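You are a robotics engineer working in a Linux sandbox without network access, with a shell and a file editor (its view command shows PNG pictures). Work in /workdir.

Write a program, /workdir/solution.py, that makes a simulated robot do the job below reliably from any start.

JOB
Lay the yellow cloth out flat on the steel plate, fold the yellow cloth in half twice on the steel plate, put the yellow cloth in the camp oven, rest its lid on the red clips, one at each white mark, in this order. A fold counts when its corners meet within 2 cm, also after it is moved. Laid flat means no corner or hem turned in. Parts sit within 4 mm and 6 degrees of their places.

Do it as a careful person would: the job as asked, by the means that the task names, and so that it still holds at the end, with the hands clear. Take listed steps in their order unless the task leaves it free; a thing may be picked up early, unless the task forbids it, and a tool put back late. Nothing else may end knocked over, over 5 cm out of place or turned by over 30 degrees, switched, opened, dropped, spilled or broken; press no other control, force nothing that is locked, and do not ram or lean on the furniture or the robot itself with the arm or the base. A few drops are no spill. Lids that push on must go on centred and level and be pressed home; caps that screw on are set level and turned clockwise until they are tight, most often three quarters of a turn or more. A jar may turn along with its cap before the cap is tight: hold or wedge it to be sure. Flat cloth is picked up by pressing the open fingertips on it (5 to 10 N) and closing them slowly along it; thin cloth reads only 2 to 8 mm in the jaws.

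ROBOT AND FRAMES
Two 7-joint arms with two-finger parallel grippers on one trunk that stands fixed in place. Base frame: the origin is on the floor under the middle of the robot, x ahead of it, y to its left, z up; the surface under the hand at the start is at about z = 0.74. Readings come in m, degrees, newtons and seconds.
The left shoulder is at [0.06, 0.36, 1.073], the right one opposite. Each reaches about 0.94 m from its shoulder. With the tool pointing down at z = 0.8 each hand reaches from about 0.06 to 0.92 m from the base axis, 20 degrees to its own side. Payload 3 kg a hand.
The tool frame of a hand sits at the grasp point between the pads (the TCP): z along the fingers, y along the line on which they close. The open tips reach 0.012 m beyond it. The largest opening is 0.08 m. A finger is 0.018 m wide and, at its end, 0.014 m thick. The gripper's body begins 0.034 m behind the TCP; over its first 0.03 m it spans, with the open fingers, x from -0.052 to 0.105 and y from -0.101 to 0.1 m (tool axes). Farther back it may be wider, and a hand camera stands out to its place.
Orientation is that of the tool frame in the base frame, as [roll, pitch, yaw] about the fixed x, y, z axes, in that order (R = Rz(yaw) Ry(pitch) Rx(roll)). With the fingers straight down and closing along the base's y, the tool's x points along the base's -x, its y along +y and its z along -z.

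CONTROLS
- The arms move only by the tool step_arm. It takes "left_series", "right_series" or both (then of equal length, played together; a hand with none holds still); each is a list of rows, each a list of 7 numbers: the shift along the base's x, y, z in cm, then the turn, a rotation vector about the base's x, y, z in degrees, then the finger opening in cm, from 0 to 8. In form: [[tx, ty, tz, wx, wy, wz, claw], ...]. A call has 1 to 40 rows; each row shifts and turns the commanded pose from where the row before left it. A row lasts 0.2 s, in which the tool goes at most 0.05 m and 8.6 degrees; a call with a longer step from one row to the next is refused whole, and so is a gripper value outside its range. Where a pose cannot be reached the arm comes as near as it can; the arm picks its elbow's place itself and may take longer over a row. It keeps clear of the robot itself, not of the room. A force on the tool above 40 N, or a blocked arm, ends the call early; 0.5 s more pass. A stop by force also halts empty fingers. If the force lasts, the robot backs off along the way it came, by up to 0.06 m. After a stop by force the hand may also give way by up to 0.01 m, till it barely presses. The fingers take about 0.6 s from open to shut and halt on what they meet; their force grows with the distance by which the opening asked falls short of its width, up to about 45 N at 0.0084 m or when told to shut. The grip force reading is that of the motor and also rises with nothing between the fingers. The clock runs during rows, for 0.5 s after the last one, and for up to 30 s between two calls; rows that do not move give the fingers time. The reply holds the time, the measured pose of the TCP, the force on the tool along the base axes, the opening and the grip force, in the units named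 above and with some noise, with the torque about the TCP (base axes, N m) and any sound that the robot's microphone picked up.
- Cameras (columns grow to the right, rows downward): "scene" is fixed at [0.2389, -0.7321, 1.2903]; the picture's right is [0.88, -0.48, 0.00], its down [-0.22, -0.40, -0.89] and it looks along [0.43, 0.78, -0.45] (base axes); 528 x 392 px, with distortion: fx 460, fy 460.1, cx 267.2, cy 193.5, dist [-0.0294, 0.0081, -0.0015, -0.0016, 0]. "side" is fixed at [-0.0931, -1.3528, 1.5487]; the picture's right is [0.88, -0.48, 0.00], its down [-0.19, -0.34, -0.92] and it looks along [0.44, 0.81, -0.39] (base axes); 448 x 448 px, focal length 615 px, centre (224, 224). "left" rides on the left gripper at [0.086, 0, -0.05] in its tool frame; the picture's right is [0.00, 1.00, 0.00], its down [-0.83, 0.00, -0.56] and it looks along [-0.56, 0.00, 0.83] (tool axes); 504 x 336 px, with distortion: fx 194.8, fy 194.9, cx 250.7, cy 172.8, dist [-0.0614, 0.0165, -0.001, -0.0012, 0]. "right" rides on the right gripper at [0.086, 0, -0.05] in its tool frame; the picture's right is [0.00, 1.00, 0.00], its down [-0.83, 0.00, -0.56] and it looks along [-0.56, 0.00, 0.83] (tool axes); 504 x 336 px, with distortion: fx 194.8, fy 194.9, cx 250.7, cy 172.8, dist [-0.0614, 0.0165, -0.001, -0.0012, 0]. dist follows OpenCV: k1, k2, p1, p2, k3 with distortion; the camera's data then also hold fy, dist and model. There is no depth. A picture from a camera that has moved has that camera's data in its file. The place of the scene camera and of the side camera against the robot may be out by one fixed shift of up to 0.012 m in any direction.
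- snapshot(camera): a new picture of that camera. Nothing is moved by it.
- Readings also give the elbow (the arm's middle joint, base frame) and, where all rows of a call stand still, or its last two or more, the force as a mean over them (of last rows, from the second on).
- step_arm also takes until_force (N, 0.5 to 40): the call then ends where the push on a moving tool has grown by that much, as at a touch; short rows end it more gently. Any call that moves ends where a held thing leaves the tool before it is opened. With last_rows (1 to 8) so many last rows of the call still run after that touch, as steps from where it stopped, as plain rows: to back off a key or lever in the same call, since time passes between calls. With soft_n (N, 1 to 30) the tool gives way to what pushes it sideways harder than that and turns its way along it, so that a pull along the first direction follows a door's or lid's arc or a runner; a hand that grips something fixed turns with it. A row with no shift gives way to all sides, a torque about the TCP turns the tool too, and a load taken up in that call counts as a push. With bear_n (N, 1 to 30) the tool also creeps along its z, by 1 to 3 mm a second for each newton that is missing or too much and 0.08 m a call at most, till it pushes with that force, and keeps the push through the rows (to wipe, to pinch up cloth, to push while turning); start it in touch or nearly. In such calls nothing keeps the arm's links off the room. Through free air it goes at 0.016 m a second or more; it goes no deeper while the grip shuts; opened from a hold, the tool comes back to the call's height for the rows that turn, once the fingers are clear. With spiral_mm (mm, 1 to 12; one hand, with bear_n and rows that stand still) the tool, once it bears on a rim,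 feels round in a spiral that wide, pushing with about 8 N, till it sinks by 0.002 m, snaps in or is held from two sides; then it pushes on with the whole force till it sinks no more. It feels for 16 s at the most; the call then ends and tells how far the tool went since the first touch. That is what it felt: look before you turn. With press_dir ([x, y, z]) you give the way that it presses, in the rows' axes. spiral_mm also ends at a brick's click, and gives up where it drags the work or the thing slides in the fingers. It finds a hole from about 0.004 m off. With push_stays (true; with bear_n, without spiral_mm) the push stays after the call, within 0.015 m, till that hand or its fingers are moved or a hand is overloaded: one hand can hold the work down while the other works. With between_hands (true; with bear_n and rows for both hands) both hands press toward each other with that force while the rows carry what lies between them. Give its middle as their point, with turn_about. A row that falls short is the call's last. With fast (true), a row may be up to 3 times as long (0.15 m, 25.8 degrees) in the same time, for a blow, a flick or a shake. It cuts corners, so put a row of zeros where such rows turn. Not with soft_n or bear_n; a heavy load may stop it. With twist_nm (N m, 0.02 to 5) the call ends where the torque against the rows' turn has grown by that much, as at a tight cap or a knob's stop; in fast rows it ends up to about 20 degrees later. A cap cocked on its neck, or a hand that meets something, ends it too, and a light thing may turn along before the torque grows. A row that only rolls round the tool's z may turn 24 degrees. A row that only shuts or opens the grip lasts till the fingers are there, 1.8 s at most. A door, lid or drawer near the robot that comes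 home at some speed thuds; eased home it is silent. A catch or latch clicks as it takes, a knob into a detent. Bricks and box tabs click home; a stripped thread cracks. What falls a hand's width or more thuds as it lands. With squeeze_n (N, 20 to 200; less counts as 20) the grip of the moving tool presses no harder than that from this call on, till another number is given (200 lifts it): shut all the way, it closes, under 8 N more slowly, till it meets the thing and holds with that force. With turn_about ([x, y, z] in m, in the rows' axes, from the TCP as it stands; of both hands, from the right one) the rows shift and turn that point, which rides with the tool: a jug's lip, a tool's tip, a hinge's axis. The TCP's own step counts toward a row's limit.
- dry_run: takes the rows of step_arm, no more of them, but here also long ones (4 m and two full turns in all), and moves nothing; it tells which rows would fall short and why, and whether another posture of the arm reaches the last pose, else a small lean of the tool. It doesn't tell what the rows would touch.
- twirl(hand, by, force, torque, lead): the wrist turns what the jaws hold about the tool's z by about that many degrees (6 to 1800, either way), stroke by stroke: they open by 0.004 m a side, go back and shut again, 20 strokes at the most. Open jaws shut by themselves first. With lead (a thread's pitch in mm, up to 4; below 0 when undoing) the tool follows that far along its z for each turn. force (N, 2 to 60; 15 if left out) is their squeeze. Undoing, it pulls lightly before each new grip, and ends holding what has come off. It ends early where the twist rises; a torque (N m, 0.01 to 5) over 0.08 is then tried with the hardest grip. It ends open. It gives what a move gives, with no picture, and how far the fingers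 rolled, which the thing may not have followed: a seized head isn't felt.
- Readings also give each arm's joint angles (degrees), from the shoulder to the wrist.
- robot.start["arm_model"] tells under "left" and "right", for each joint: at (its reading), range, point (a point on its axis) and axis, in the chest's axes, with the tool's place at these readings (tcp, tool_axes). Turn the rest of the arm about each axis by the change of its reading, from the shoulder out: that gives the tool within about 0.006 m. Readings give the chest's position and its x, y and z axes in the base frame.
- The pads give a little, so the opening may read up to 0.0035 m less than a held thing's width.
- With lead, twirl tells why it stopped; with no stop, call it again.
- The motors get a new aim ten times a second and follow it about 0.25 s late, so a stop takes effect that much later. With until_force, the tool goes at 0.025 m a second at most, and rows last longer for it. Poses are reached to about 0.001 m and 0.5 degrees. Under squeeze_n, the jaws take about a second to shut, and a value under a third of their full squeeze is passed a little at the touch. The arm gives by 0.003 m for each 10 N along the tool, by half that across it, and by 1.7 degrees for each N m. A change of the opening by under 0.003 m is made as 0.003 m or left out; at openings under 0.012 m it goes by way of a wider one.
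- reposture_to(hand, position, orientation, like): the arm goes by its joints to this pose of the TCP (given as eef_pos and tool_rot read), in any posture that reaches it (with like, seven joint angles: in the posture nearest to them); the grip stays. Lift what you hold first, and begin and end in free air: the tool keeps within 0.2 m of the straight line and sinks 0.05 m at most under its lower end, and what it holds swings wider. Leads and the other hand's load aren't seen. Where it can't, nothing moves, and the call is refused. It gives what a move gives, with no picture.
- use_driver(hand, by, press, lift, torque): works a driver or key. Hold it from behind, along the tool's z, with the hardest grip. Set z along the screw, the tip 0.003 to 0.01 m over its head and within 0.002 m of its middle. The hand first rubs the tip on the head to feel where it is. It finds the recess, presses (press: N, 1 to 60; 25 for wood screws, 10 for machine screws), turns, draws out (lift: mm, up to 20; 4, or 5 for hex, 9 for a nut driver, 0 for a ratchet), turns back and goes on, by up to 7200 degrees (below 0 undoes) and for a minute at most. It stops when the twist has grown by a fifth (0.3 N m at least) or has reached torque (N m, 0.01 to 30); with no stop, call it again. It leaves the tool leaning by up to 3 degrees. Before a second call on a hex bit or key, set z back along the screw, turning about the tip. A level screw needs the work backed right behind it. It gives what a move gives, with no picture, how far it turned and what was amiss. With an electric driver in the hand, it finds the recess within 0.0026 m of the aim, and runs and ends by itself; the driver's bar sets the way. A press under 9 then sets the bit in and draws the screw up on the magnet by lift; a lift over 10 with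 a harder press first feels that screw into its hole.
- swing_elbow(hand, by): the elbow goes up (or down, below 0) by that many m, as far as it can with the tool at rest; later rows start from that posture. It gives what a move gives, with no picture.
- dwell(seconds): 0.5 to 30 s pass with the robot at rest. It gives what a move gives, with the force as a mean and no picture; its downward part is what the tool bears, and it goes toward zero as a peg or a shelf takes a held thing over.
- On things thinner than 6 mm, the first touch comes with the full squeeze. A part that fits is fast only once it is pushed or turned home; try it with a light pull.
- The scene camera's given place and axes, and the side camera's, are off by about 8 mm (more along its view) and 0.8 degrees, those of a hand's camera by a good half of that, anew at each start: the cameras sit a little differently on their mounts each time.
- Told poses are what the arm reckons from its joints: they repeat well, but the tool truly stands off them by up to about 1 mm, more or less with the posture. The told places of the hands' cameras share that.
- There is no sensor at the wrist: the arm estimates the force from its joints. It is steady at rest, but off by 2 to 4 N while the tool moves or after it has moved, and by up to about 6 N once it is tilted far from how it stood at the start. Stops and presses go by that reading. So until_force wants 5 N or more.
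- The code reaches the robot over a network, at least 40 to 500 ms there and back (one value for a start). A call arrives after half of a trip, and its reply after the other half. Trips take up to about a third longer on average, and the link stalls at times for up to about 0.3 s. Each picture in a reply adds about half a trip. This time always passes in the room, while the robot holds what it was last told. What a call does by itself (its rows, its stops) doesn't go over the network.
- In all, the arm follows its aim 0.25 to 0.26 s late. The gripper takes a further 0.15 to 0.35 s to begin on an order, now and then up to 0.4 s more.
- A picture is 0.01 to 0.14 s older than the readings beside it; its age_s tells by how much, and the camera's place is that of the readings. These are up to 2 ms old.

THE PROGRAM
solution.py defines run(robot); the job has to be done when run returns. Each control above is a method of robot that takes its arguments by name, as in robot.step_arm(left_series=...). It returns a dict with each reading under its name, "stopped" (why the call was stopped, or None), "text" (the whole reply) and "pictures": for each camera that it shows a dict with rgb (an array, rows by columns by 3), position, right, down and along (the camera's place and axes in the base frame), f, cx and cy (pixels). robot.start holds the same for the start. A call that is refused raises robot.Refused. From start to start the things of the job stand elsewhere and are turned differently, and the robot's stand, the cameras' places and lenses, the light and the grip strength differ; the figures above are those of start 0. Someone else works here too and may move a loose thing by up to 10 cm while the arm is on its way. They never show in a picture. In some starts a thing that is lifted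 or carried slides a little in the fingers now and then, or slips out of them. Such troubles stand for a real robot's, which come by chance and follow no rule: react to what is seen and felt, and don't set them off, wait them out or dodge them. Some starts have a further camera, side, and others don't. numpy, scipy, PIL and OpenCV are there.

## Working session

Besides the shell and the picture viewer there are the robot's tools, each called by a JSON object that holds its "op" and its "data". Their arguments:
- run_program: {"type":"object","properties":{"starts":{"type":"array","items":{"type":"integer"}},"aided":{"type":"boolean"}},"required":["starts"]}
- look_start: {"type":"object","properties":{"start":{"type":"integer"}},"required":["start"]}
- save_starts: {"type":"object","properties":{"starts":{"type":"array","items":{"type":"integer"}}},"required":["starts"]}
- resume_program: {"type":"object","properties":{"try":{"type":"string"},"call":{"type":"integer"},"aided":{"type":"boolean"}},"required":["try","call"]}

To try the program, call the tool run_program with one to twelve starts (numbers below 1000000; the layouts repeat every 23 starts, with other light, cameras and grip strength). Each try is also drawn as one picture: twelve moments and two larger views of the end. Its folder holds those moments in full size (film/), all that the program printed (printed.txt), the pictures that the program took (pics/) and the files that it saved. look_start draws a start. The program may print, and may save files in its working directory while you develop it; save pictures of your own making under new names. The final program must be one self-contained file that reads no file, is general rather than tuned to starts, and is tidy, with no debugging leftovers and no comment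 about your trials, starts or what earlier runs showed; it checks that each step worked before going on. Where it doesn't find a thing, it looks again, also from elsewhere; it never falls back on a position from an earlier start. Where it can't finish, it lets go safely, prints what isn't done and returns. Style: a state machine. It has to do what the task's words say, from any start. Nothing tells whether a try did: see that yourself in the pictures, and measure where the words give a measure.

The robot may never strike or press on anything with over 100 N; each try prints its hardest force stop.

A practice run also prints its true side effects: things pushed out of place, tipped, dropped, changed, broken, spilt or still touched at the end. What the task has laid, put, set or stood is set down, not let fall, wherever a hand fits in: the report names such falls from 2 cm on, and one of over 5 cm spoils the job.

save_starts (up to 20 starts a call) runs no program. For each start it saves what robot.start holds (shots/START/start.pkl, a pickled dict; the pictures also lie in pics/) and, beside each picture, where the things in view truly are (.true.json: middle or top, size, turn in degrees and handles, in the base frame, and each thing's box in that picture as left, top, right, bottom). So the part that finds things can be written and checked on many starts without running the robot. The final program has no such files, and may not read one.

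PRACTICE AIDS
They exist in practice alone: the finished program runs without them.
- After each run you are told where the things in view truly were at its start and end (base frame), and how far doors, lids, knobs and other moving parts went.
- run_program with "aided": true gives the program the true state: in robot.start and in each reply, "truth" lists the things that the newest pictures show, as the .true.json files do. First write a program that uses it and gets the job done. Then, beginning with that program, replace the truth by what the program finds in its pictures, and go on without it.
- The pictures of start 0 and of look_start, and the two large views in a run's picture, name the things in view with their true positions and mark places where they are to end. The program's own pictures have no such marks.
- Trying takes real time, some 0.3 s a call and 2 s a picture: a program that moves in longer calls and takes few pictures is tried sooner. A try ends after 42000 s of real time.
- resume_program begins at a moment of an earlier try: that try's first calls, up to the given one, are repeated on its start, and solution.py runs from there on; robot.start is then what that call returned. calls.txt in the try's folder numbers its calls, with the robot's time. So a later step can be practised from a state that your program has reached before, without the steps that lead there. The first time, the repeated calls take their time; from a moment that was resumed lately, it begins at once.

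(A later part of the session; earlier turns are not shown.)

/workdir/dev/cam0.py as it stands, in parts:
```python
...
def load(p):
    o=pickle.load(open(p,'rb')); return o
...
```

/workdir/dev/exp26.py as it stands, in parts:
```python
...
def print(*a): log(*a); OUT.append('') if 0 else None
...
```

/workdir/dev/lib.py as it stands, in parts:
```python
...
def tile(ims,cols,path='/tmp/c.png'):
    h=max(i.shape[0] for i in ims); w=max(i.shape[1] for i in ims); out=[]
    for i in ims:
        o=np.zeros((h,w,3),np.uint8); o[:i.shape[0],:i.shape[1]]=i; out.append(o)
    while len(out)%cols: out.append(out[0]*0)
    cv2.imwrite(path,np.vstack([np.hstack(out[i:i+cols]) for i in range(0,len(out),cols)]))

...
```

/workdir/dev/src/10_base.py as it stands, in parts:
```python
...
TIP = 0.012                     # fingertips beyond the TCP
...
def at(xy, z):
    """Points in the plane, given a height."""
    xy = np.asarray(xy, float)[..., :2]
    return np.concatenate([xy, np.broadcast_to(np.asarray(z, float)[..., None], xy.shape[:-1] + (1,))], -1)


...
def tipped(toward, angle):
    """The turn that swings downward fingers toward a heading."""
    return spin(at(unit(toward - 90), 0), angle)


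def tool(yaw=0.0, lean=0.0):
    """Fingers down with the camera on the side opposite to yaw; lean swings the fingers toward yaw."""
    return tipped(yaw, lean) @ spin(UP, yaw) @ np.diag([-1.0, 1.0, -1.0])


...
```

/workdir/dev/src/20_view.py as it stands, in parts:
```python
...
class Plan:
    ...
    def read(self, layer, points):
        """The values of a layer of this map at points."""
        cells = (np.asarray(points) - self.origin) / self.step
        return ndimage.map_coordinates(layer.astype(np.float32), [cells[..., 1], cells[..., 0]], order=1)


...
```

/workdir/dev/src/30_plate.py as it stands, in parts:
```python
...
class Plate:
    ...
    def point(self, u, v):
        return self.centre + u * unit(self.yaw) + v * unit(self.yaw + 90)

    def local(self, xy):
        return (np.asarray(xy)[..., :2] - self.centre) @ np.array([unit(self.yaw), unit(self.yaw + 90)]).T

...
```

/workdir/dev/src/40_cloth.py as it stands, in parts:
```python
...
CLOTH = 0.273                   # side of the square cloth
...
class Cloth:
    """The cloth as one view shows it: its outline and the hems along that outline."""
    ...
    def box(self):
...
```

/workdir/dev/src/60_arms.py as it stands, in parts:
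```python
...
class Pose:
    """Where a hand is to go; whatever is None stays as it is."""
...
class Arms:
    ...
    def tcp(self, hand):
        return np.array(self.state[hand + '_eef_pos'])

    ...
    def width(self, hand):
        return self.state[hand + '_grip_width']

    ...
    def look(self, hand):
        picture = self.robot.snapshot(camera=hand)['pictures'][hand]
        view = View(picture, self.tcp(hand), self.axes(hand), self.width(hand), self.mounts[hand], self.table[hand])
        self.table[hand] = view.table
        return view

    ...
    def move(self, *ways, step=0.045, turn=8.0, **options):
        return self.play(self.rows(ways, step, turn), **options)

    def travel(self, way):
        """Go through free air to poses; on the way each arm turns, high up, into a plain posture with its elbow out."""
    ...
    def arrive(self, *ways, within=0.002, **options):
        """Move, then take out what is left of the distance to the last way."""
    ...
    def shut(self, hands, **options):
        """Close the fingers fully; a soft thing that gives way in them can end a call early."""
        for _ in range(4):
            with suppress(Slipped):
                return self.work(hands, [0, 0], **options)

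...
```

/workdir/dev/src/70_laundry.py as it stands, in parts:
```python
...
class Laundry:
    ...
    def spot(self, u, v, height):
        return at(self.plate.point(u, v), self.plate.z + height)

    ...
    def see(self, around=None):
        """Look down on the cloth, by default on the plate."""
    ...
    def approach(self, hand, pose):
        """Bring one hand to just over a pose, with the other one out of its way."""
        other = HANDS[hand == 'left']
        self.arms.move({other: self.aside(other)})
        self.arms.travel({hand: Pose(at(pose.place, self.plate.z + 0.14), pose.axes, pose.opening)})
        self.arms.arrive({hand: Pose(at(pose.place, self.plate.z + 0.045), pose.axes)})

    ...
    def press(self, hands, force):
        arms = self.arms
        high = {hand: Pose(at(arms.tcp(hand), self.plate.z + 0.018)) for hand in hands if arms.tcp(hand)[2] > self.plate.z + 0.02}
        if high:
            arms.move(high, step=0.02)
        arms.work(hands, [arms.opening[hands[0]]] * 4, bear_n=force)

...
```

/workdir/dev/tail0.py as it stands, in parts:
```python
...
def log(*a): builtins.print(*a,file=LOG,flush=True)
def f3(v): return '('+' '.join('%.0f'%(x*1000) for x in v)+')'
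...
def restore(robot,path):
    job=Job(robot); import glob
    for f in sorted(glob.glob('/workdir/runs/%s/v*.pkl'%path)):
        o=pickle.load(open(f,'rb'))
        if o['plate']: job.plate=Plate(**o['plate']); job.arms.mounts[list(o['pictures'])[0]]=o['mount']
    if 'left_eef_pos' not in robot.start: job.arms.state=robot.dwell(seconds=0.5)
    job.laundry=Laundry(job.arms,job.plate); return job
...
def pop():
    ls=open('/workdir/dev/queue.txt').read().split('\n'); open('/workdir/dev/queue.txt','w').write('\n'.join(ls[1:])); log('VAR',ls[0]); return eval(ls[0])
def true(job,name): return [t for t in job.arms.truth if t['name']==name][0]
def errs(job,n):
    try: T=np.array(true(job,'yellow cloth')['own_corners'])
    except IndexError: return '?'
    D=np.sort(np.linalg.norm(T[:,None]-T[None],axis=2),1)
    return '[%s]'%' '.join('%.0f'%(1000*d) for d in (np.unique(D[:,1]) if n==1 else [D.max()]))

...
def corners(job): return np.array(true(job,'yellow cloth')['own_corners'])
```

```bash
cd /workdir/dev; cat src/50_oven.py src/75_fitter.py
```

```text
# ---------------------------------------------------------------- the oven, its clips and its lid

RIM = 0.128                     # radius of the middle of the oven's wall
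WALL = 0.004
MARK = 0.034                    # how far a white mark runs down the wall
RIM_TOP = 0.092                 # heights above the table
LUG_TOP = 0.07
RAIL_TOP = 0.025
OVEN_FLOOR = 0.026
LID_SEAT = 0.089                # of the lid's underside, when it rests on the clips
CLIP = np.array([0.020, 0.013])
CLIP_BACK = 0.005               # how far a clip stands above what it sits on
LID = 0.136                     # the lid's radius, and heights above its underside
LID_TOP = 0.010
LID_EDGE = 0.025
HANDLE = 0.046


@dataclass
class Oven:
    centre: np.ndarray
    yaw: float                  # heading of the white mark at right angles to the lugs; the lid's handle belongs along it

    @property
    def marks(self):
        return self.yaw + 72.0 * np.arange(5)


@dataclass
class Clip:
    place: np.ndarray
    yaw: float                  # of its length
    size: np.ndarray


@dataclass
class Lid:
    centre: np.ndarray
    yaw: float                  # of its handle
    z: float                    # of its underside


def vote_circle(view, around, reach, radius, z):
    """The likeliest centre of a circle that is darker within than without."""
    step = 0.002
    plan = Plan(view, around, reach + radius + 0.01, z, step)
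    slope = np.nan_to_num(np.dstack(np.gradient(cv2.GaussianBlur(plan.colours[..., LIGHT], (5, 5), 0.9))[::-1]))
    slope /= np.maximum(np.linalg.norm(slope, axis=2, keepdims=True), 0.06)
    ticks = np.arange(-int(radius / step) - 3, int(radius / step) + 4) * step
    spokes = np.dstack(np.meshgrid(ticks, ticks))
    radii = np.maximum(np.linalg.norm(spokes, axis=2, keepdims=True), step)
    band = np.exp(-((radii - radius) / 0.002) ** 2)
    kernel = np.float32(spokes / radii * band / band.sum())
    score = sum(cv2.filter2D(slope[..., k], -1, kernel[..., k], borderType=cv2.BORDER_CONSTANT) for k in (0, 1))
    score[np.linalg.norm(plan.xy - around, axis=2) > reach] = -1
    return plan.xy[np.unravel_index(np.argmax(score), score.shape)]


def find_rim(view, around, reach, radius, z):
    """Centre and radius of a round edge, where a dark inner wall meets its light top; None if there is none."""
    centre = vote_circle(view, around, reach, radius, z)
    angles, offsets = np.arange(0, 360, 1.5), np.arange(-0.005, 0.0051, 0.00025)
    light = view.sample(at(ring(centre, radius + offsets, angles[:, None]), z))[..., LIGHT]
    rise = ndimage.gaussian_filter1d(np.exp(light), 3, axis=1, order=1)
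    good = np.isfinite(rise).all(1) & (np.nan_to_num(rise).max(1) > 0.005)
    rise = rise[good]
    peak = np.maximum(rise - 0.6 * rise.max(1, keepdims=True), 0) * (np.abs(offsets - offsets[np.argmax(rise, 1), None]) < 0.002)
    points = ring(centre, radius + peak @ offsets / peak.sum(1), angles[good])
    if len(points) < 50:
        return None

    def gaps(x):
        return np.linalg.norm(points - x[:2], axis=1) - x[2]

    x = least_squares(gaps, np.r_[centre, radius], loss='cauchy', f_scale=0.0007).x
    LOGRIM(len(points), np.mean(np.abs(gaps(x)) < 0.0015), x[2] - radius)
    return (x[:2], x[2]) if np.mean(np.abs(gaps(x)) < 0.0015) > 0.55 and abs(x[2] - radius) < 0.005 else None


def find_marks(view, centre, top):
    """Headings of the five white marks, from their lower ends inside the wall."""
    angles = np.arange(0, 360, 0.25)
    depths = np.linspace(MARK - 0.012, MARK - 0.003, 6)
    light = np.mean([view.sample(at(ring(centre, RIM - WALL / 2, angles), top - depth))[:, LIGHT] for depth in depths], 0)
    light[unit(angles).T @ (view.place[:2] - centre) > RIM - 0.025] = np.nan
    flanks = np.maximum(np.roll(light, 18), np.roll(light, -18))
    stripe = ndimage.uniform_filter1d(np.nan_to_num(np.clip(light - flanks, 0, 1)), 15, mode='wrap').reshape(5, -1)
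    best = np.argmax(stripe.sum(0))
    if (stripe[:, best] > 0.15).sum() < 2:
        raise Trouble('the white marks are not in sight')
    return Oven(centre, angles[best]).marks


def find_oven(view, around, z, yaw=None):
    """The oven from above. A lug tells which mark is which, unless a rough yaw is given."""
    rim = find_rim(view, around, 0.16, RIM - WALL / 2, z + RIM_TOP)
    if rim is None:
        raise Trouble('the oven is not in sight')
    centre = rim[0]
    marks = find_marks(view, centre, z + RIM_TOP)
    if yaw is not None:
        return Oven(centre, min(marks, key=lambda mark: abs(wrap(mark - yaw))))

    def lug(angle):
        if unit(angle) @ (view.place[:2] - centre) < 0.03:
            return 0.0
        spots = ring(centre, RIM + 0.015, angle + np.array([[-8, -4, 0, 4, 8], [15, 16, 17, 18, 19], [-15, -16, -17, -18, -19]]))
        on, *beside = view.sample(at(spots, z + LUG_TOP)).mean(1) * (4, 0, 1)
        return np.nan_to_num(min(length(on - other) for other in beside))

    lugs = [max(lug(mark - 90), lug(mark + 90)) for mark in marks]
    LOGRIM('lug', *sorted(lugs)[-2:])
    if max(lugs) < 0.15:
        raise Trouble('no lug of the oven is in sight')
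    return Oven(centre, marks[np.argmax(lugs)])


def spot_mark(view, around, mark, top):
    """The middle of the rim at a mark, from a camera just inside the wall, which sees the mark as a small patch."""
    step, middle = 0.0002, top - MARK / 2
    ticks = np.arange(-75, 76) * step
    grid = around + ticks[:, None, None] * unit(mark) + ticks[:, None] * unit(mark + 90)
    light = np.nan_to_num(view.sample(at(grid, middle))[..., LIGHT])
    deep = abs((around - view.place[:2]) @ unit(mark)) * MARK / (view.place[2] - middle)
    patch, flank = (ndimage.uniform_filter(light, (2 * int(deep / step / 2) + 1, wide)) for wide in (39, 13))
    patch = ndimage.gaussian_filter(patch - (np.roll(flank, 30, 1) + np.roll(flank, -30, 1)) / 2, 2)[40:-40, 40:-40]
    best = np.unravel_index(np.argmax(patch), patch.shape)
    LOGRIM('patch', patch[best])
    if patch[best] < 0.15:
        raise Trouble('the white mark is not where it was')
    return grid[40:-40, 40:-40][best] + (WALL / 2 + 0.0002) * unit(mark)


def find_clips(view, around, reach, z):
    """The red things whose tops are at the height z, the nearest to around first."""
    plan = Plan(view, around, reach, z, 0.00025 if reach < 0.05 else 0.001)
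    labels, count = ndimage.label((plan.colours[..., GREEN] < -0.36) & (plan.colours[..., WARM] > 0.5))
    clips = []
    for k in range(count):
        points = plan.xy[labels == k + 1]
        if 0.4 < len(points) * plan.step ** 2 / CLIP.prod() < 4:
            middle, along = fit_line(points)
            size = np.sqrt(12) * np.std((points - middle) @ np.array([along, [-along[1], along[0]]]).T, axis=0)
            clips.append(Clip(middle, heading(along), size))
    return sorted(clips, key=lambda clip: length(clip.place - around))


def find_lid(view, around, z):
    """The lid from above, its underside taken to be at the height z."""
    rim = find_rim(view, around, 0.17, LID - WALL, z + LID_EDGE)
    if rim is None:
        raise Trouble('the lid is not in sight')
    ticks = np.arange(-0.02, 0.0201, 0.0005)

    def bar(yaw):
        grid = rim[0] + 0.5 * ticks[:, None, None] * unit(yaw + 90) + ticks[:, None] * unit(yaw)
        return np.nansum(np.diff(view.sample(at(grid, z + HANDLE))[..., LIGHT].mean(1)) ** 2)

    yaws = np.arange(-90.0, 90)
    bars = ndimage.gaussian_filter1d([bar(yaw) for yaw in yaws], 1.5, mode='wrap')
    if bars.max() <= 5 * np.median(bars):
        raise Trouble('the handle of the lid is not in sight')
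    return Lid(rim[0], yaws[np.argmax(bars)], z)


# ---------------------------------------------------------------- handling the oven, the clips and the lid

CAMERA = np.array([0.086, 0.0, -0.05])      # a hand camera's place in its tool frame
CLOSE_UP = 0.125                # the camera's height over a clip or its place
OVERVIEW = 0.24                 # and over the oven or the lid


def leaning(toward):
    """Fingers swung toward a heading, which adds reach and points the camera straight down."""
    return tool(toward + 180, -30)


class Fitter:
    """What the hands do to the oven, the clips and the lid.

    A part and its place are looked at from like poses, so that the camera's errors cancel.
    """

    def __init__(self, arms, plate):
        self.arms, self.z = arms, plate.z

    def look_down(self, hand, xy, z, toward=0.0, opening=None):
        """The view from a camera at this place, or as near to it as the arm reaches."""
        arm, axes = xy - SHOULDER[hand], leaning(toward)
        place = at(SHOULDER[hand] + arm * min(1.0, (0.89 if z < self.z + 0.24 else 0.84) / length(arm)), z) - axes @ CAMERA
        shift = place - self.arms.tcp(hand)
        if length(shift[:2]) > 0.15 or abs(shift[2]) > 0.07 or np.trace(axes.T @ self.arms.axes(hand)) < 2.9:
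            above = {hand: Pose(at(place, max(place[2], self.z + 0.17)), axes, opening)}
            if cramped(hand, place, axes):
                self.arms.wing(hand, leaning(-SIDE[hand]), opening)
                self.arms.move(above)
            else:
                self.arms.travel(above)
        self.arms.arrive({hand: Pose(place, axes, opening)})
        return self.arms.look(hand)

    def see_round(self, hand, around, radius, z, back=0.0):
        """A view of a round edge from above its middle, or from so far back; and where that middle is."""
        for _ in range(3):
            view = self.look_down(hand, around - [back, 0], z + OVERVIEW, opening=None if self.arms.holds(hand) else 8)
            around, last = vote_circle(view, around, 0.16, radius, z), around
            if length(around - last) < 0.025:
                break
        return view, around

    def see_oven(self, around, yaw=None, back=0.055):
        """The oven, and the view in which it was found."""
        view, around = self.see_round('right', around, RIM - WALL / 2, self.z + RIM_TOP, back)
        return find_oven(view, around, self.z, yaw), view

    def see_lid(self, hand, around, z):
        return find_lid(*self.see_round(hand, around, LID - WALL, z + LID_EDGE), z)

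    def draw_oven(self, oven, shift, turn):
        """Pinch the oven's wall and draw it along; taken beside the line of pull, it turns by itself."""
        arms, side = self.arms, heading(shift) - np.degrees(np.arcsin(np.clip(0.06 * np.radians(turn) / length(shift), -0.7, 0.7)))

        def way(share, height, opening=None):
            angle = side + share * turn
            return {'right': Pose(at(ring(oven.centre + share * shift, RIM, angle), self.z + RIM_TOP + height), tool(angle - 90), opening)}

        arms.travel(way(0, 0.07, 3))
        arms.arrive(way(0, 0.025))
        if arms.move(way(0, 0.001), step=0.004, until_force=10):
            raise Trouble('the fingers met the rim of the oven')
        arms.work(('right',), [0, 0])
        if not 0.002 < arms.width('right') < 0.01:
            raise Trouble('the wall of the oven is not in the fingers')
        arms.move(way(1, 0.001), step=0.004, turn=2)
        arms.work(('right',), [3, 3])
        arms.rise(('right',), self.z + RIM_TOP + 0.06)

    def clip_grip(self, xy, toward, z):
        """The pose whose fingertips stand on a rail or rim of height z, at the two ends of a clip at xy."""
        axes = leaning(toward)
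        return Pose(at(xy - 0.0025 * unit(toward), z) - TIP * axes[:, 2], axes)

    def see_clip(self, clip, top, toward):
        """A clip from straight above, followed if it is no longer where it was."""
        for _ in range(4):
            view = self.look_down('right', clip.place, top + CLOSE_UP, toward, 3.2)
            seen = find_clips(view, clip.place, 0.13, top)
            if not seen:
                break
            clip = seen[0]
            if length(clip.place - view.place[:2]) < 0.008:
                return find_clips(view, clip.place, 0.018, top)[0]
        raise Trouble('the clip is not in sight')

    def take_clip(self, clip, seat, toward):
        """Lift a clip by its ends off a rail or rim; returns how far ahead of and above the intended grip it is held."""
        arms = self.arms
        clip = self.see_clip(clip, seat + CLIP_BACK, toward)
        LOGCLIP(self, clip)
        if np.abs(clip.size - CLIP).max() > 0.003:
            raise Trouble('a clip does not stand upright')
        toward += wrap(clip.yaw + 90 - toward, 180)
        arms.move({'right': self.clip_grip(clip.place, toward, seat + 0.03)})
        arms.arrive({'right': self.clip_grip(clip.place, toward, seat + 0.009)}, within=0.0006, step=0.02)
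        if arms.move({'right': Pose(arms.tcp('right') - 0.0078 * UP)}, step=0.003, until_force=12):
            raise Trouble('the fingers met the clip too soon')
        arms.work(('right',), [0, 0, 0])
        self.check_clip()
        grip = arms.tcp('right') - self.clip_grip(clip.place, toward, seat).place
        arms.move({'right': Pose(arms.tcp('right') + 0.03 * UP)}, step=0.006)
        self.check_clip()
        return grip[:2] @ unit(toward), grip[2]

    def check_clip(self):
        if abs(self.arms.width('right') - CLIP[0] + 0.001) > 0.003:
            raise Slipped('the clip is not in the fingers')

    def facing(self, oven, mark):
        """The heading, inward or outward, that the right hand leans to at a mark."""
        reach = heading(ring(oven.centre, RIM, mark) - SHOULDER['right']) - 25
        return reach + wrap(mark - reach, 180)

    def see_mark(self, oven, mark):
        seat = self.z + RIM_TOP
        view = self.look_down('right', ring(oven.centre, RIM - 0.014, mark), seat + CLIP_BACK + CLOSE_UP, self.facing(oven, mark))
        place = spot_mark(view, ring(oven.centre, RIM - WALL / 2, mark), mark, seat)
        LOGMARK(self, place, mark)
        return place

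    def set_clip(self, place, seat, toward, grip):
        """Lower the held clip onto a rim or rail, feeling for its slot, and let go once it is borne."""
        arms = self.arms
        for offset in (0, 0.8, -0.8, 1.6, -1.6, 2.4, -2.4, 3.2, -3.2):
            self.check_clip()
            aim = self.clip_grip(place + (grip[0] + offset / 1000) * unit(toward), toward, seat + grip[1])
            arms.arrive({'right': Pose(aim.place + 0.022 * UP, aim.axes)}, within=0.0005, step=0.02)
            borne = arms.move({'right': Pose(arms.tcp('right') - 0.031 * UP)}, step=0.003, until_force=8)
            short = arms.tcp('right')[2] - aim.place[2]
            if borne and abs(short) < 0.006:
                break
            arms.move({'right': Pose(at(arms.tcp('right'), aim.place[2] + 0.024))}, step=0.01)
            if short < 0:
                raise Trouble('there is no rim under the clip')
        else:
            raise Trouble('the clip does not go over the rim')
        OUT.append('%.0f' % (offset * 10))
        arms.work(('right',), [3.2, 3.2])
        arms.move({'right': Pose(arms.tcp('right') + 0.03 * UP)}, step=0.012)

    def draw_lid(self, lid, goal):
        """Hook the left fingertips behind the lid's raised edge and draw it along the table."""
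        arms, way = self.arms, unit(heading(goal - lid.centre))
        axes = leaning(heading(lid.centre - SHOULDER['left']))

        def tips(xy, height):
            return {'left': Pose(at(xy, self.z + height) - TIP * axes[:, 2], axes, 0)}

        hook = lid.centre + (LID - 0.035) * way
        arms.travel(tips(hook, 0.1))
        arms.arrive(tips(hook, 0.04))
        if arms.move(tips(hook, LID_TOP + 0.0075), step=0.004, until_force=10):
            raise Trouble('the fingers met the lid too soon')
        arms.move(tips(goal + (LID - 0.015) * way, LID_TOP + 0.0075), step=0.008)
        arms.move(tips(goal + (LID - 0.025) * way, 0.03), tips(goal + (LID - 0.025) * way, 0.1), step=0.02)

    def lid_grip(self, hand, lid, height=0.0, opening=None):
        yaw = -90 * SIDE[hand] + wrap(lid.yaw + 90 * SIDE[hand], 180)
        return {hand: Pose(at(lid.centre, lid.z + HANDLE - 0.004 + height), tool(yaw), opening)}

    def take_lid(self, hand, lid):
        arms = self.arms
        arms.travel(self.lid_grip(hand, lid, 0.07, 5))
        arms.arrive(self.lid_grip(hand, lid, 0.035), within=0.001)
        if arms.move(self.lid_grip(hand, lid), step=0.005, until_force=10):
            raise Trouble('the fingers met the lid too soon')
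        arms.work((hand,), [0, 0, 0])
        self.check_lid(hand)

    def carry_lid(self, hand, goal):
        """Take the held lid to where the Lid goal says and lower it; returns how far above that it comes to rest."""
        arms, now, aim = self.arms, self.arms.tcp(hand), self.lid_grip(hand, goal, 0.013)[hand]
        yaw = attitude(hand, arms.axes(hand))[2]
        axes = tool(yaw + wrap(goal.yaw - yaw, 180))
        high = max(now[2], aim.place[2] - 0.013)
        high += 0.025 if high > self.z + LID_SEAT else 0.015
        arms.move({hand: Pose(at(now, high))}, step=0.008)
        arms.move({hand: Pose(at(aim.place, high), axes)}, step=0.02, turn=5)
        arms.arrive({hand: Pose(aim.place, axes)}, within=0.001, step=0.006)
        self.check_lid(hand)
        arms.move({hand: Pose(arms.tcp(hand) - 0.02 * UP)}, step=0.002, until_force=8)
        return arms.tcp(hand)[2] - aim.place[2] + 0.013

    def leave_lid(self, hand):
        self.arms.work((hand,), [2, 3, 4, 5])
        self.arms.move({hand: Pose(self.arms.tcp(hand) + 0.06 * UP)}, step=0.02)

    def check_lid(self, hand):
        if not 0.008 < self.arms.width(hand) < 0.016:
            raise Slipped('the handle of the lid is not in the fingers')
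```

```bash
cd /workdir/dev; cat tail0.py exp26.py exp32.py exp33.py arch.py folds.py mk.sh ed.py; cat /tmp/f2.py; ls ../runs | tail -8
```

```text
# ---- dev
import pickle, os, traceback
LOG=open('log.txt','w')
import builtins
def log(*a): builtins.print(*a,file=LOG,flush=True)
def f3(v): return '('+' '.join('%.0f'%(x*1000) for x in v)+')'
def tcloth(truth):
    c=[t for t in truth or [] if t['name']=='yellow cloth']
    return (''.join(f3(p) for p in c[0]['own_corners'])+' %s %s'%(c[0]['lies_open'],c[0]['top_z'])) if c else ''
N=[0]; TAG=['']
def _look(self,hand):
    o=self.robot.snapshot(camera=hand); N[0]+=1
    pickle.dump(dict(pictures=o['pictures'],state={k:v for k,v in self.state.items() if k!='pictures'},truth=o.get('truth',[]),mount=self.mounts[hand],tag=TAG[0],plate=vars(PL[0]) if PL else None),open('v%03d.pkl'%N[0],'wb'))
    self.truth=o.get('truth',[])
    log('look',N[0],TAG[0],hand,self.state['t'],tcloth(o.get('truth')))
    v=View(o['pictures'][hand],self.tcp(hand),self.axes(hand),self.width(hand),self.mounts[hand],self.table[hand]); self.table[hand]=v.table; return v
Arms.look=_look
PL=[]
_li=Laundry.__init__
def _linit(self,arms,plate,*a): _li(self,arms,plate,*a); PL[:]=[plate]; log('plate',plate)
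Laundry.__init__=_linit
_play=Arms.play
def _p(self,series,**o):
    try: return _play(self,series,**o)
    finally:
        s=self.state; log(' ',s['t'],*[h[0]+f3(s[h+'_eef_pos'])+' q%.0f/%.0f/%.0f y%.0f w%.1f F'%(*np.array(s[h+'_joint angles'])[[2,4,5]],attitude(h,self.axes(h))[2],1000*s[h+'_grip_width'])+f3(np.array(s[h+'_force'])/1000) for h in series],o or '',s['stopped'] or '',*[l for l in s['text'].split('\n') if 'reach' in l or 'sound' in l.lower()])
Arms.play=_p
def variant(robot):
    import re
    m=re.search(r'start(\d+)',os.getcwd()); log(os.getcwd())
    return int(m.group(1)) if m else int(abs(robot.start['right_eef_pos'][0])*1e4+abs(robot.start['left_eef_pos'][1])*1e4)
def restore(robot,path):
    job=Job(robot); import glob
    for f in sorted(glob.glob('/workdir/runs/%s/v*.pkl'%path)):
        o=pickle.load(open(f,'rb'))
        if o['plate']: job.plate=Plate(**o['plate']); job.arms.mounts[list(o['pictures'])[0]]=o['mount']
    if 'left_eef_pos' not in robot.start: job.arms.state=robot.dwell(seconds=0.5)
    job.laundry=Laundry(job.arms,job.plate); return job
def scene(robot,name):
    cv2.imwrite(name+'.png',robot.snapshot(camera='scene')['pictures']['scene']['rgb'][:,:,::-1])
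def handpic(robot,h,name):
    cv2.imwrite(name+'.png',robot.snapshot(camera=h)['pictures'][h]['rgb'][:,:,::-1])
def pop():
    ls=open('/workdir/dev/queue.txt').read().split('\n'); open('/workdir/dev/queue.txt','w').write('\n'.join(ls[1:])); log('VAR',ls[0]); return eval(ls[0])
def true(job,name): return [t for t in job.arms.truth if t['name']==name][0]
def errs(job,n):
    try: T=np.array(true(job,'yellow cloth')['own_corners'])
    except IndexError: return '?'
    D=np.sort(np.linalg.norm(T[:,None]-T[None],axis=2),1)
    return '[%s]'%' '.join('%.0f'%(1000*d) for d in (np.unique(D[:,1]) if n==1 else [D.max()]))

OUT=[]
def LOGRIM(*a): log('rim',*[x if isinstance(x,str) else round(float(x),4) for x in a])
def LOGCLIP(F,c):
    t=min([t for t in F.arms.truth if t['name']=='rim clip'] or [None],key=lambda t:t and length(t['centre'][:2]-c.place))
    if t: log('clip',np.round(1000*(c.place-t['centre'][:2]),1),'%.1f'%wrap(c.yaw-t['yaw'],180),np.round(1000*c.size,1))
def LOGMARK(F,p,m):
    for o in [t for t in F.arms.truth if t['name']=='camp oven']:
        c=np.array(o['centre'][:2]); m=o['yaw']+72*round((m-o['yaw'])/72); d=p-ring(c,RIM,m); log('mark %.0f r%.1f t%.1f'%(wrap(m),1000*d@unit(m),1000*d@unit(m+90)))
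def clipstate(job):
    o=true(job,'camp oven'); out=[]
    for t in job.arms.truth:
        if t['name']=='rim clip' and t['centre'][2]>0.775:
            d=np.array(t['centre'][:2])-o['centre'][:2]; a=wrap(heading(d)-o['yaw'],72)
            out.append([1000*(length(d)-RIM),1000*RIM*np.radians(a),1000*t['centre'][2]-827,wrap(t['yaw']-90-heading(d),180)])
    return '%d clips r%.0f t%.0f z%.0f a%.0f'%(len(out),*np.abs(out).max(0))
def LOGFAIL(state): log(traceback.format_exc()); OUT.append('!'+state.__name__)
def LOGBOX(job):
    b=job.box; log(b); a=job.cloth.area/CLOTH**2
    if job.done>=2 and a<0.35: OUT.append('%s%s%s'%('OV' if TAG[0]=='check_stowed' else 'F2',errs(job,2),VAR.get('w','')))
    elif job.done>=1 and a<0.6: OUT.append('F1'+errs(job,1))
    else: OUT.append('%.2f'%a)
def LOGLID(job,lid,seat):
    try: t=true(job,'camp oven lid'); o=true(job,'camp oven'); OUT.append('lid'+f3(np.subtract(t['centre'],o['centre']))+'%.0f/%.0f'%(wrap(t['yaw']-o['yaw'],180),t['tilt']))
    except IndexError: OUT.append('lid'+f3(lid.centre-seat.centre))
def LOGEARS(job,h,g):
    try:
        T=np.array(true(job,'yellow cloth')['own_corners']); b=job.box
        T=np.array([T[np.argmin(np.linalg.norm(T[:,:2]-b.corner(k),axis=1))]-at(b.corner(k),0.741) for k in range(4)])
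        log('ears',f3(h),'gaps',f3(g),'true z',f3(T[:,2]),'d',f3(np.linalg.norm(T,axis=1))); OUT.append('E'+f3(np.linalg.norm(T,axis=1)))
    except IndexError: OUT.append('E?')
NP=[0]
def PIC(L):
    if VAR.get('pic'): handpic(L.arms.robot,'right','o%d'%NP[0]); NP[0]+=1
def corners(job): return np.array(true(job,'yellow cloth')['own_corners'])
_print=print
def print(*a): log(*a); OUT.append('') if 0 else None
def run(robot):
    k=variant(robot); job=Job(robot)
    try: job.run()
    except Exception: log(traceback.format_exc()); OUT.append('CRASH')
    log('OUT',*OUT); _print('done',job.done)
def run(robot):
    V=pop(); job=restore(robot,V['run']); L=job.laundry; P=job.plate; arms=job.arms; VAR.update(V); job.fitter=Fitter(arms,P)
    def rep(t,yaw):
        Q=1000*corners(job)[order]; Q=(Q-Q.mean(0))@spin(UP,yaw); print(t,VAR.get('w',''),errs(job,2),*(np.round(Q).astype(int) if t[0]!='S' else np.round([Q[0]-Q[1],Q[3]-Q[2]]).astype(int)),true(job,'yellow cloth')['top_z'])
    try:
        TAG[0]='strip'; box=Cloth(job.arms.look('left'),P.point(-0.02,0.04),0.28,P).box(); S=corners(job)
        z=np.argsort(S[:,1]); R,Lf=z[:2],z[2:]; order=[Lf[np.argmax(S[Lf,2])],Lf[np.argmin(S[Lf,2])],R[np.argmin(S[R,2])],R[np.argmax(S[R,2])]]
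        if 0:
            rep('S0',box.yaw); L.press_crease(box,(0.07,-0.07)); box=L.see().box(); log(box); rep('S1',box.yaw)
        L.fold_strip(box); TAG[0]='stack'; job.cloth=L.see(); job.box=b=job.cloth.box(); log(b); rep('F2',b.yaw)
        if 0:
            L.press_crease(b,(0,)); job.cloth=L.see(); job.box=b=job.cloth.box(); log(b); rep('C2',b.yaw)
        if V.get('stow',0):
            job.see_oven(); job.cloth=L.see()
            while job.offer()==job.offer: pass
            rep('off',b.yaw); TAG[0]='oven'
            job.stow(); job.check_stowed(); rep('OV',heading(job.oven.centre - SHOULDER['right']) - 78+180)
    except Exception: log(traceback.format_exc()); print('EXC')
def run(robot):
    V=pop(); job=restore(robot,V['run']); L=job.laundry; P=job.plate; arms=job.arms
    try:
        TAG[0]='strip'; box=Cloth(job.arms.look('left'),P.point(-0.02,0.04),0.28,P).box(); S=corners(job)
        z=np.argsort(S[:,1]); R,Lf=z[:2],z[2:]; order=[Lf[np.argmax(S[Lf,2])],Lf[np.argmin(S[Lf,2])],R[np.argmin(S[R,2])],R[np.argmax(S[R,2])]]
        ahead=unit(box.yaw); spacing=V['sp']; middle = box.centre + (box.size[0] / 2 - V['edge'] - spacing / 2) * ahead
        L.outward=True; L.approach_pair(middle, spacing, box.yaw - 90, V['op']); L.press(HANDS,3)
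        arms.move({'right':Pose(arms.tcp('right')+V['hover']*UP)})
        L.pinch(('left',)); l0,r0,a0=arms.tcp('left'),arms.tcp('right'),arms.axes('left'); n=0; TAG[0]='arch'
        for dl,hl,roll,dr in V['way']:
            arms.move({'left':Pose(l0+at(dl*ahead,hl)/1000,tipped(box.yaw+180,roll)@a0),'right':Pose(r0+at(dr*ahead,0)/1000)},step=0.005,turn=2)
            arms.look('right')
        L.pinch(('right',),force=4); arms.look('right')
        w = '%.1f/%.1f' % tuple(1000 * arms.width(hand) for hand in HANDS)
        L.lay_halves(middle, box.yaw - 90, spacing, 0.02, P.point(-0.105, 0.055), P.yaw - 3)
        TAG[0]='stack'; b=L.see().box(); log(b); Q=1000*corners(job)[order]
        print(w,errs(job,2),*np.round((Q-Q.mean(0))@spin(UP,b.yaw)).astype(int),f3(b.size))
    except Exception: log(traceback.format_exc()); print('EXC')
exec(open('/workdir/dev/lib.py').read())
ims=[]
for d in sys.argv[2:]:
    for f in sorted(glob.glob('/workdir/runs/%s*/v*.pkl'%d)):
        o=pickle.load(open(f,'rb'))
        if o['tag']=='arch' or (o['tag']=='fold_again' and 'right' in o['pictures']):
            im=cv2.resize(o['pictures']['right']['rgb'][170:290,152:352,::-1],(300,180),interpolation=cv2.INTER_CUBIC); cv2.putText(im,f.split('/')[-2].replace('start','')+' '+f[-7:-4],(3,12),0,0.45,(0,255,255)); ims.append(im)
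tile(ims,int(sys.argv[1]))
exec(open('/workdir/dev/lib.py').read())
np.set_printoptions(precision=0,suppress=True,linewidth=200)
ims=[]
def T(v):
    t=[t for t in v.truth if t['name']=='yellow cloth']; return t and (np.array(t[0]['own_corners']),t[0]['lies_open'])
def pic(v,c,r,z,lab,TT):
    pl=Plan(v,c,r,z,r/110); im=rgbplan(v,pl).copy()
    for q in TT: cv2.circle(im,tuple(np.round((q[:2]-pl.origin)/pl.step).astype(int).tolist()),2,(255,0,0),-1)
    im=np.ascontiguousarray(im.transpose(1,0,2)[::-1,::-1]); cv2.putText(im,lab,(3,12),0,0.45,(0,255,255)); ims.append(im)
for d in sorted(glob.glob('/workdir/runs/%s_start*'%sys.argv[1]),key=lambda s:int(s.split('start')[1])):
    V=[(f[-7:-4],newview(f)) for f in sorted(glob.glob(d+'/v*.pkl'))]; V=[(n,v) for n,v in V if v.tag in('inspect','check_stowed','check_corners') and T(v)]
    flat=strip=order=None; s=d.split('start')[1]; prev=''
    for n,v in V:
        P,o=T(v)
        if v.tag=='check_corners': flat=P; strip=None; continue
        if flat is None: continue
        # order: NL(top,left) FL(bottom,left) FR NR
        c=flat.mean(0); order=[int(np.argmax((flat-c)[:,:2]@a)) for a in ((-1,1),(1,1),(1,-1),(-1,-1))]; Q=P[order]*1000
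        if o>0.85: continue
        if strip is None:
            strip=Q; sv=(n,v,P); print(s,n,'strip top-bottom L',Q[0]-Q[1],'R',Q[3]-Q[2],'yaw %.0f'%(heading(Q[0]-Q[3])-90)); prev='s'; continue
        if prev=='s' and o>0.42 and np.abs(Q-strip).max()<30: continue
        if prev=='s':
            pic(sv[1],sv[1].plate.point(-0.1,0.04),0.155,0.742,s+'/'+sv[0],sv[2]); pic(v,v.plate.point(-0.1,0.04),0.11,0.745,s+'/'+n,P)
            print('     ',n,'stack rel. to mean: Lout',Q[0]-Q.mean(0),'Lin',Q[1]-Q.mean(0),'Rin',Q[2]-Q.mean(0),'Rout',Q[3]-Q.mean(0)); prev='k'
        elif v.tag=='check_stowed':
            pic(v,P.mean(0)[:2]+[0.03,0.08],0.14,0.77,s+'/'+n+' oven',P); print('     ',n,'oven               : Lout',Q[0]-Q.mean(0),'Lin',Q[1]-Q.mean(0),'Rin',Q[2]-Q.mean(0),'Rout',Q[3]-Q.mean(0))
tile(ims,9)
#!/bin/bash
cd /workdir/dev; cat src/*.py "$@" > ../solution.py; python3 -m py_compile ../solution.py && rm -rf ../__pycache__
def sub(f,a,b,n=1):
    s=open(f).read(); assert s.count(a)>=1,(f,a); open(f,'w').write(s.replace(a,b) if n==0 else s.replace(a,b,n))
def between(f,a,b,new):
    s=open(f).read(); i=s.index(a); j=s.index(b,i) if b else len(s); open(f,'w').write(s[:i]+new+s[j:])
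B='src/10_base.py'; C='src/40_cloth.py'; O='src/50_oven.py'; A='src/60_arms.py'; L='src/70_laundry.py'; F='src/75_fitter.py'; J='src/80_job.py'
import glob,re,sys
for f in sorted(glob.glob('/workdir/runs/%s_start*/log.txt'%sys.argv[1])):
    L=open(f).read().split('\n')
    for i,l in enumerate(L):
        if "'bear_n': 6" in l and ' r(' in l:
            def g(l,h):
                m=re.search(h+r'\((\S+) (\S+) (\S+)\) \S+ \S+ w(\S+) F\((.*?)\)',l); return m and '%s z%s w%s F%s'%(m[1],m[3],m[4],m[5].replace(' ',','))
            j=next(k for k in range(i+1,i+12) if ' r(' in L[k])
            if 'stopped' in L[j] and 'blocked' in L[j]: continue
            nx=[x for x in L[j+1:j+7] if ' r(' in x and ' l(' in x]
            print(f.split('start')[1][:2],'| press',g(l,'r'),'| L',g(L[j-2],'l'),'| slid',g(L[j],'l'),g(L[j],'r'),'stop' if 'stopped' in L[j] else '','| up',*re.findall(r' w(\S+)',nx[0] if nx else ''))
078_start9
079_start9
080_start10
081_start9
082_start10
083_start9
084_start10
085_start9
```

```bash
cd /workdir/dev; cat lib.py | head -40; cat > exp34.py <<'E'
def run(robot):
    V=pop(); job=restore(robot,V['run']); L=job.laundry; P=job.plate; arms=job.arms; v=V.get('v',0.01)
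    def rep(t):
        Q=corners(job)[order]; print(t,*[f3(np.r_[P.local(q)-[P.brink,v],q[2]-P.z]) for q in Q],true(job,'yellow cloth')['top_z'])
    def tips(u,h,tilt,opening=None):
        axes=tipped(P.yaw,tilt)@tool(P.yaw+90)
        return {'right':Pose(L.spot(P.brink+u,v,h)-TIP*axes[:,2],axes,opening)}
    try:
        if 'order' not in V:
            TAG[0]='strip'; box=Cloth(arms.look('left'),P.point(-0.02,0.04),0.28,P).box(); S=corners(job)
            z=np.argsort(S[:,1]); R,Lf=z[:2],z[2:]; order=[Lf[np.argmax(S[Lf,2])],Lf[np.argmin(S[Lf,2])],R[np.argmin(S[R,2])],R[np.argmax(S[R,2])]]
            print(order); rep('S')
            L.approach('left',Pose(box.centre,tool(box.yaw),8)); L.press(('left',),6); z=arms.tcp('left')[2]
            arms.move({'left':Pose(at(P.point(-0.05,v),z),tool(P.yaw-55))},{'left':Pose(None,tool(P.yaw-90))},{'left':Pose(at(P.point(P.brink-0.028+CLOTH/2,v),z))},step=0.008,turn=4,bear_n=6)
            L.see(); rep('T')
            arms.travel({'left':Pose(L.spot(P.brink+0.09,v+0.26,0.15),tool(P.yaw-90,15),8)}); arms.move({'left':Pose(L.spot(P.brink+0.09,v+0.2,0.07))})
            arms.travel(tips(0.02,0.15,0,7))
            arms.move(tips(-0.02,0.07,50),tips(-0.035,0.003,50),step=0.03)
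            arms.arrive(tips(0.012,0.001,50),step=0.012)
            with suppress(Slipped): arms.move(tips(-0.003,0.005,50,0),step=0.002)
            arms.shut(('right',)); TAG[0]='side'; arms.look('left'); rep('C %.1f'%(1000*arms.width('right')))
            arms.move(tips(0.02,0.065,38),tips(0.06,0.15,15),tips(0.09,0.26,0),tips(0.02,0.28,0),tips(-0.055,0.27,0),tips(-0.055,0.12,0),step=0.025,turn=5)
            robot.dwell(seconds=0.5)
        else: order=V['order']
        TAG[0]='side'
        for w in V['way']:
            arms.move(tips(w[0]/1000,w[1]/1000,*w[2:]),step=0.015,turn=5); arms.look('left'); rep(str(w))
        TAG[0]='stack'; arms.move(tips(0,0.1,30)); b=L.see().box(); log(b); rep('F2'+errs(job,2))
    except Exception: log(traceback.format_exc()); print('EXC')
E
./mk.sh tail0.py exp34.py; echo "dict(run='068_start10',way=[(30,105,0),(195,100,5),(145,100,15),(105,65,35),(75,35,45),(57,16,45),(62,22,45,1.6),(35,35,45)])" > queue.txt
```

```text
import glob, pickle, json, sys
exec(''.join(open(f).read() for f in sorted(glob.glob('/workdir/dev/src/*.py'))))
def LOGRIM(*a): pass
def oldview(path, mount=np.zeros(6)):
    o=pickle.load(open(path,'rb')); h,c=list(o['pictures'].items())[0]; s=o['state']
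    v=View(c,np.array(s[h+'_eef_pos']),Rotation.from_euler('xyz',s[h+'_tool_rot'],degrees=True).as_matrix(),s[h+'_grip_width'],mount,np.array([0.1,0,4.5]))
    v.rgb=c['rgb']; v.truth=o.get('truth',[]); v.hand=h; v.tcp=np.array(s[h+'_eef_pos']); v.R=Rotation.from_euler('xyz',s[h+'_tool_rot'],degrees=True).as_matrix(); return v
def rgbplan(v,plan):
    px=v.project(at(plan.xy,plan.z)).astype('f4'); return cv2.remap(v.rgb[:,:,::-1],px,None,cv2.INTER_CUBIC)
def tile(ims,cols,path='/tmp/c.png'):
    h=max(i.shape[0] for i in ims); w=max(i.shape[1] for i in ims); out=[]
    for i in ims:
        o=np.zeros((h,w,3),np.uint8); o[:i.shape[0],:i.shape[1]]=i; out.append(o)
    while len(out)%cols: out.append(out[0]*0)
    cv2.imwrite(path,np.vstack([np.hstack(out[i:i+cols]) for i in range(0,len(out),cols)]))

def draw_cloth(v,c,label=''):
    im=rgbplan(v,c.plan).copy(); P=lambda p:tuple(np.round((np.asarray(p)[:2]-c.plan.origin)/c.plan.step).astype(int).tolist())
    for p in c.outline[::2]: im[P(p)[1],P(p)[0]]=(255,255,0)
    H=c.hems(1 if 'heap' in label else 2)
    for h in H:
        cv2.line(im,P(h.start),P(h.end),(0,0,255) if h.shade>0 else (255,0,255),2)
        if h.leg_at_start: cv2.circle(im,P(h.start),5,(0,255,0),2)
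    for t in getattr(v,'truth',[]):
        if t['name']=='yellow cloth':
            for p in t['own_corners']: cv2.circle(im,P(p),3,(255,0,0),-1)
    im=np.ascontiguousarray(im.transpose(1,0,2)[::-1,::-1])
    cv2.putText(im,'%s %.2f %s'%(label,c.area/CLOTH**2,'' if c.whole else 'cut'),(4,14),0,0.5,(0,255,255))
    cv2.putText(im,' '.join('%.0f'%(h.span*1000) for h in H),(4,32),0,0.5,(0,255,255))
    return im

def newview(path):
    o=pickle.load(open(path,'rb')); v=oldview(path,o['mount']); v.tag=o['tag']; v.plate=Plate(**o['plate']) if o['plate'] else None; return v
_dc=draw_cloth
def draw_cloth(v,c,label=''):
    im=_dc(v,c,label); n=im.shape[0]-1
    g=max(c.hem_grips(),key=lambda g:g.worth-0.0004*abs(wrap(g.yaw)),default=None)
    if g and 'heap' not in label:
        for p,o in zip(g.points,g.corners):
            q=(p-c.plan.origin)/c.plan.step; cv2.drawMarker(im,(int(n-q[1]),int(n-q[0])),(0,160,0) if o else (0,0,0),cv2.MARKER_TILTED_CROSS,12,3)
```

{"op": "resume_program", "data": {"try": "068_start10", "call": 156, "aided": true}}

```text
start 10: the program ran to its end; ended at 338 s after 54 calls; force stops 0; side effects: none; picture: runs/086_start10/film.png
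truly, at the start (base frame, m): yellow cloth middle [0.676, 0.537, 0.759], its own corners [[0.672, 0.545, 0.741], [0.682, 0.451, 0.746], [0.697, 0.455, 0.763], [0.602, 0.611, 0.741]], 29% lying open; steel plate top [0.765, 0.085, 0.74], turned -90.0 degrees; oven top [0.812, -0.21, 0.766], turned -86.0 degrees; camp oven middle [0.812, -0.21, 0.786], turned -86.0 degrees; rim clip middle [0.613, -0.129, 0.76], turned -90.0 degrees; rim clip middle [0.613, -0.183, 0.76], turned -90.0 degrees; rim clip middle [0.613, -0.237, 0.76], turned -90.0 degrees; rim clip middle [0.613, -0.291, 0.76], turned -90.0 degrees; rim clip middle [0.613, -0.345, 0.76], turned -90.0 degrees; camp oven lid middle [0.922, 0.451, 0.766], turned -77.0 degrees; clip board middle [0.613, -0.237, 0.752], turned -90.0 degrees
truly, at the end (base frame, m): yellow cloth middle [0.634, 0.099, 0.745], its own corners [[0.575, 0.161, 0.744], [0.593, 0.115, 0.745], [0.568, 0.164, 0.743], [0.568, 0.165, 0.741]], 25% lying open; steel plate top [0.765, 0.085, 0.74], turned -90.0 degrees; oven top [0.812, -0.21, 0.766], turned -86.0 degrees; camp oven middle [0.812, -0.21, 0.786], turned -86.0 degrees; rim clip middle [0.613, -0.129, 0.76], turned -90.0 degrees; rim clip middle [0.613, -0.183, 0.76], turned -90.0 degrees; rim clip middle [0.613, -0.237, 0.76], turned -90.0 degrees; rim clip middle [0.613, -0.291, 0.76], turned -90.0 degrees; rim clip middle [0.613, -0.345, 0.76], turned -90.0 degrees; camp oven lid middle [0.922, 0.451, 0.766], turned -77.0 degrees; clip board middle [0.613, -0.237, 0.752], turned -90.0 degrees
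[np.int64(3), np.int64(2), np.int64(1), np.int64(0)]
S (39 165 4) (42 166 -2) (47 -106 -2) (43 -109 -1) 0.756
T (247 67 4) (249 64 -2) (-19 65 -15) (-24 69 -13) 0.755
C 3.1 (239 67 4) (241 64 -2) (-5 37 -19) (-36 59 -4) 0.771
(30, 105, 0) (5 68 -132) (-10 64 -135) (-5 17 102) (19 64 136) 0.881
(195, 100, 5) (21 70 -2) (21 69 -0) (159 16 95) (177 62 128) 0.875
(145, 100, 15) (21 70 -2) (21 69 -0) (111 14 91) (109 49 116) 0.875
(105, 65, 35) (21 70 -2) (21 69 -0) (75 14 44) (65 41 57) 0.836
(75, 35, 45) (21 70 -2) (21 69 -0) (52 16 9) (36 49 25) 0.804
(57, 16, 45) (21 70 -2) (21 68 -0) (49 17 -0) (25 54 4) 0.783
(62, 22, 45, 1.6) (21 70 -2) (21 68 -0) (50 17 -0) (28 49 1) 0.787
(35, 35, 45) (21 70 -2) (21 69 -0) (46 20 2) (28 66 1) 0.761
F2[56] (21 70 -2) (21 69 -0) (46 20 2) (28 66 1) 0.761
```

```bash
cd /workdir/dev; cat > side.py <<'E'
exec(open('/workdir/dev/lib.py').read())
ims=[]
for d in sys.argv[3:]:
    for f in sorted(glob.glob('/workdir/runs/%s*/v*.pkl'%d)):
        o=pickle.load(open(f,'rb'))
        if o['tag'] in sys.argv[2].split(','):
            im=list(o['pictures'].values())[0]['rgb'][0:250,90:420,::-1].copy(); cv2.putText(im,f.split('/')[-2].replace('start','')+' '+f[-7:-4],(3,12),0,0.45,(0,255,255)); ims.append(im)
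tile(ims,int(sys.argv[1]))
E
python3 side.py 4 strip,side,stack 086; cat ../runs/086_start10/calls.txt | tail -42 | cut -c1-60 | head -24
```

```text
169 284.2 s reposture_to
170 285.1 s step_arm
171 286.1 s step_arm
172 286.1 s snapshot
173 287.0 s step_arm
174 289.7 s reposture_to
175 290.6 s step_arm
176 291.8 s step_arm
177 292.8 s step_arm
178 296.6 s reposture_to
179 297.5 s step_arm
180 300.1 s step_arm
181 301.6 s step_arm
182 303.8 s step_arm
183 304.7 s step_arm
184 304.8 s snapshot
185 310.6 s step_arm
186 311.6 s dwell
187 313.4 s step_arm
188 313.4 s snapshot
189 316.2 s step_arm
190 316.3 s snapshot
191 317.7 s step_arm
192 317.8 s snapshot
```

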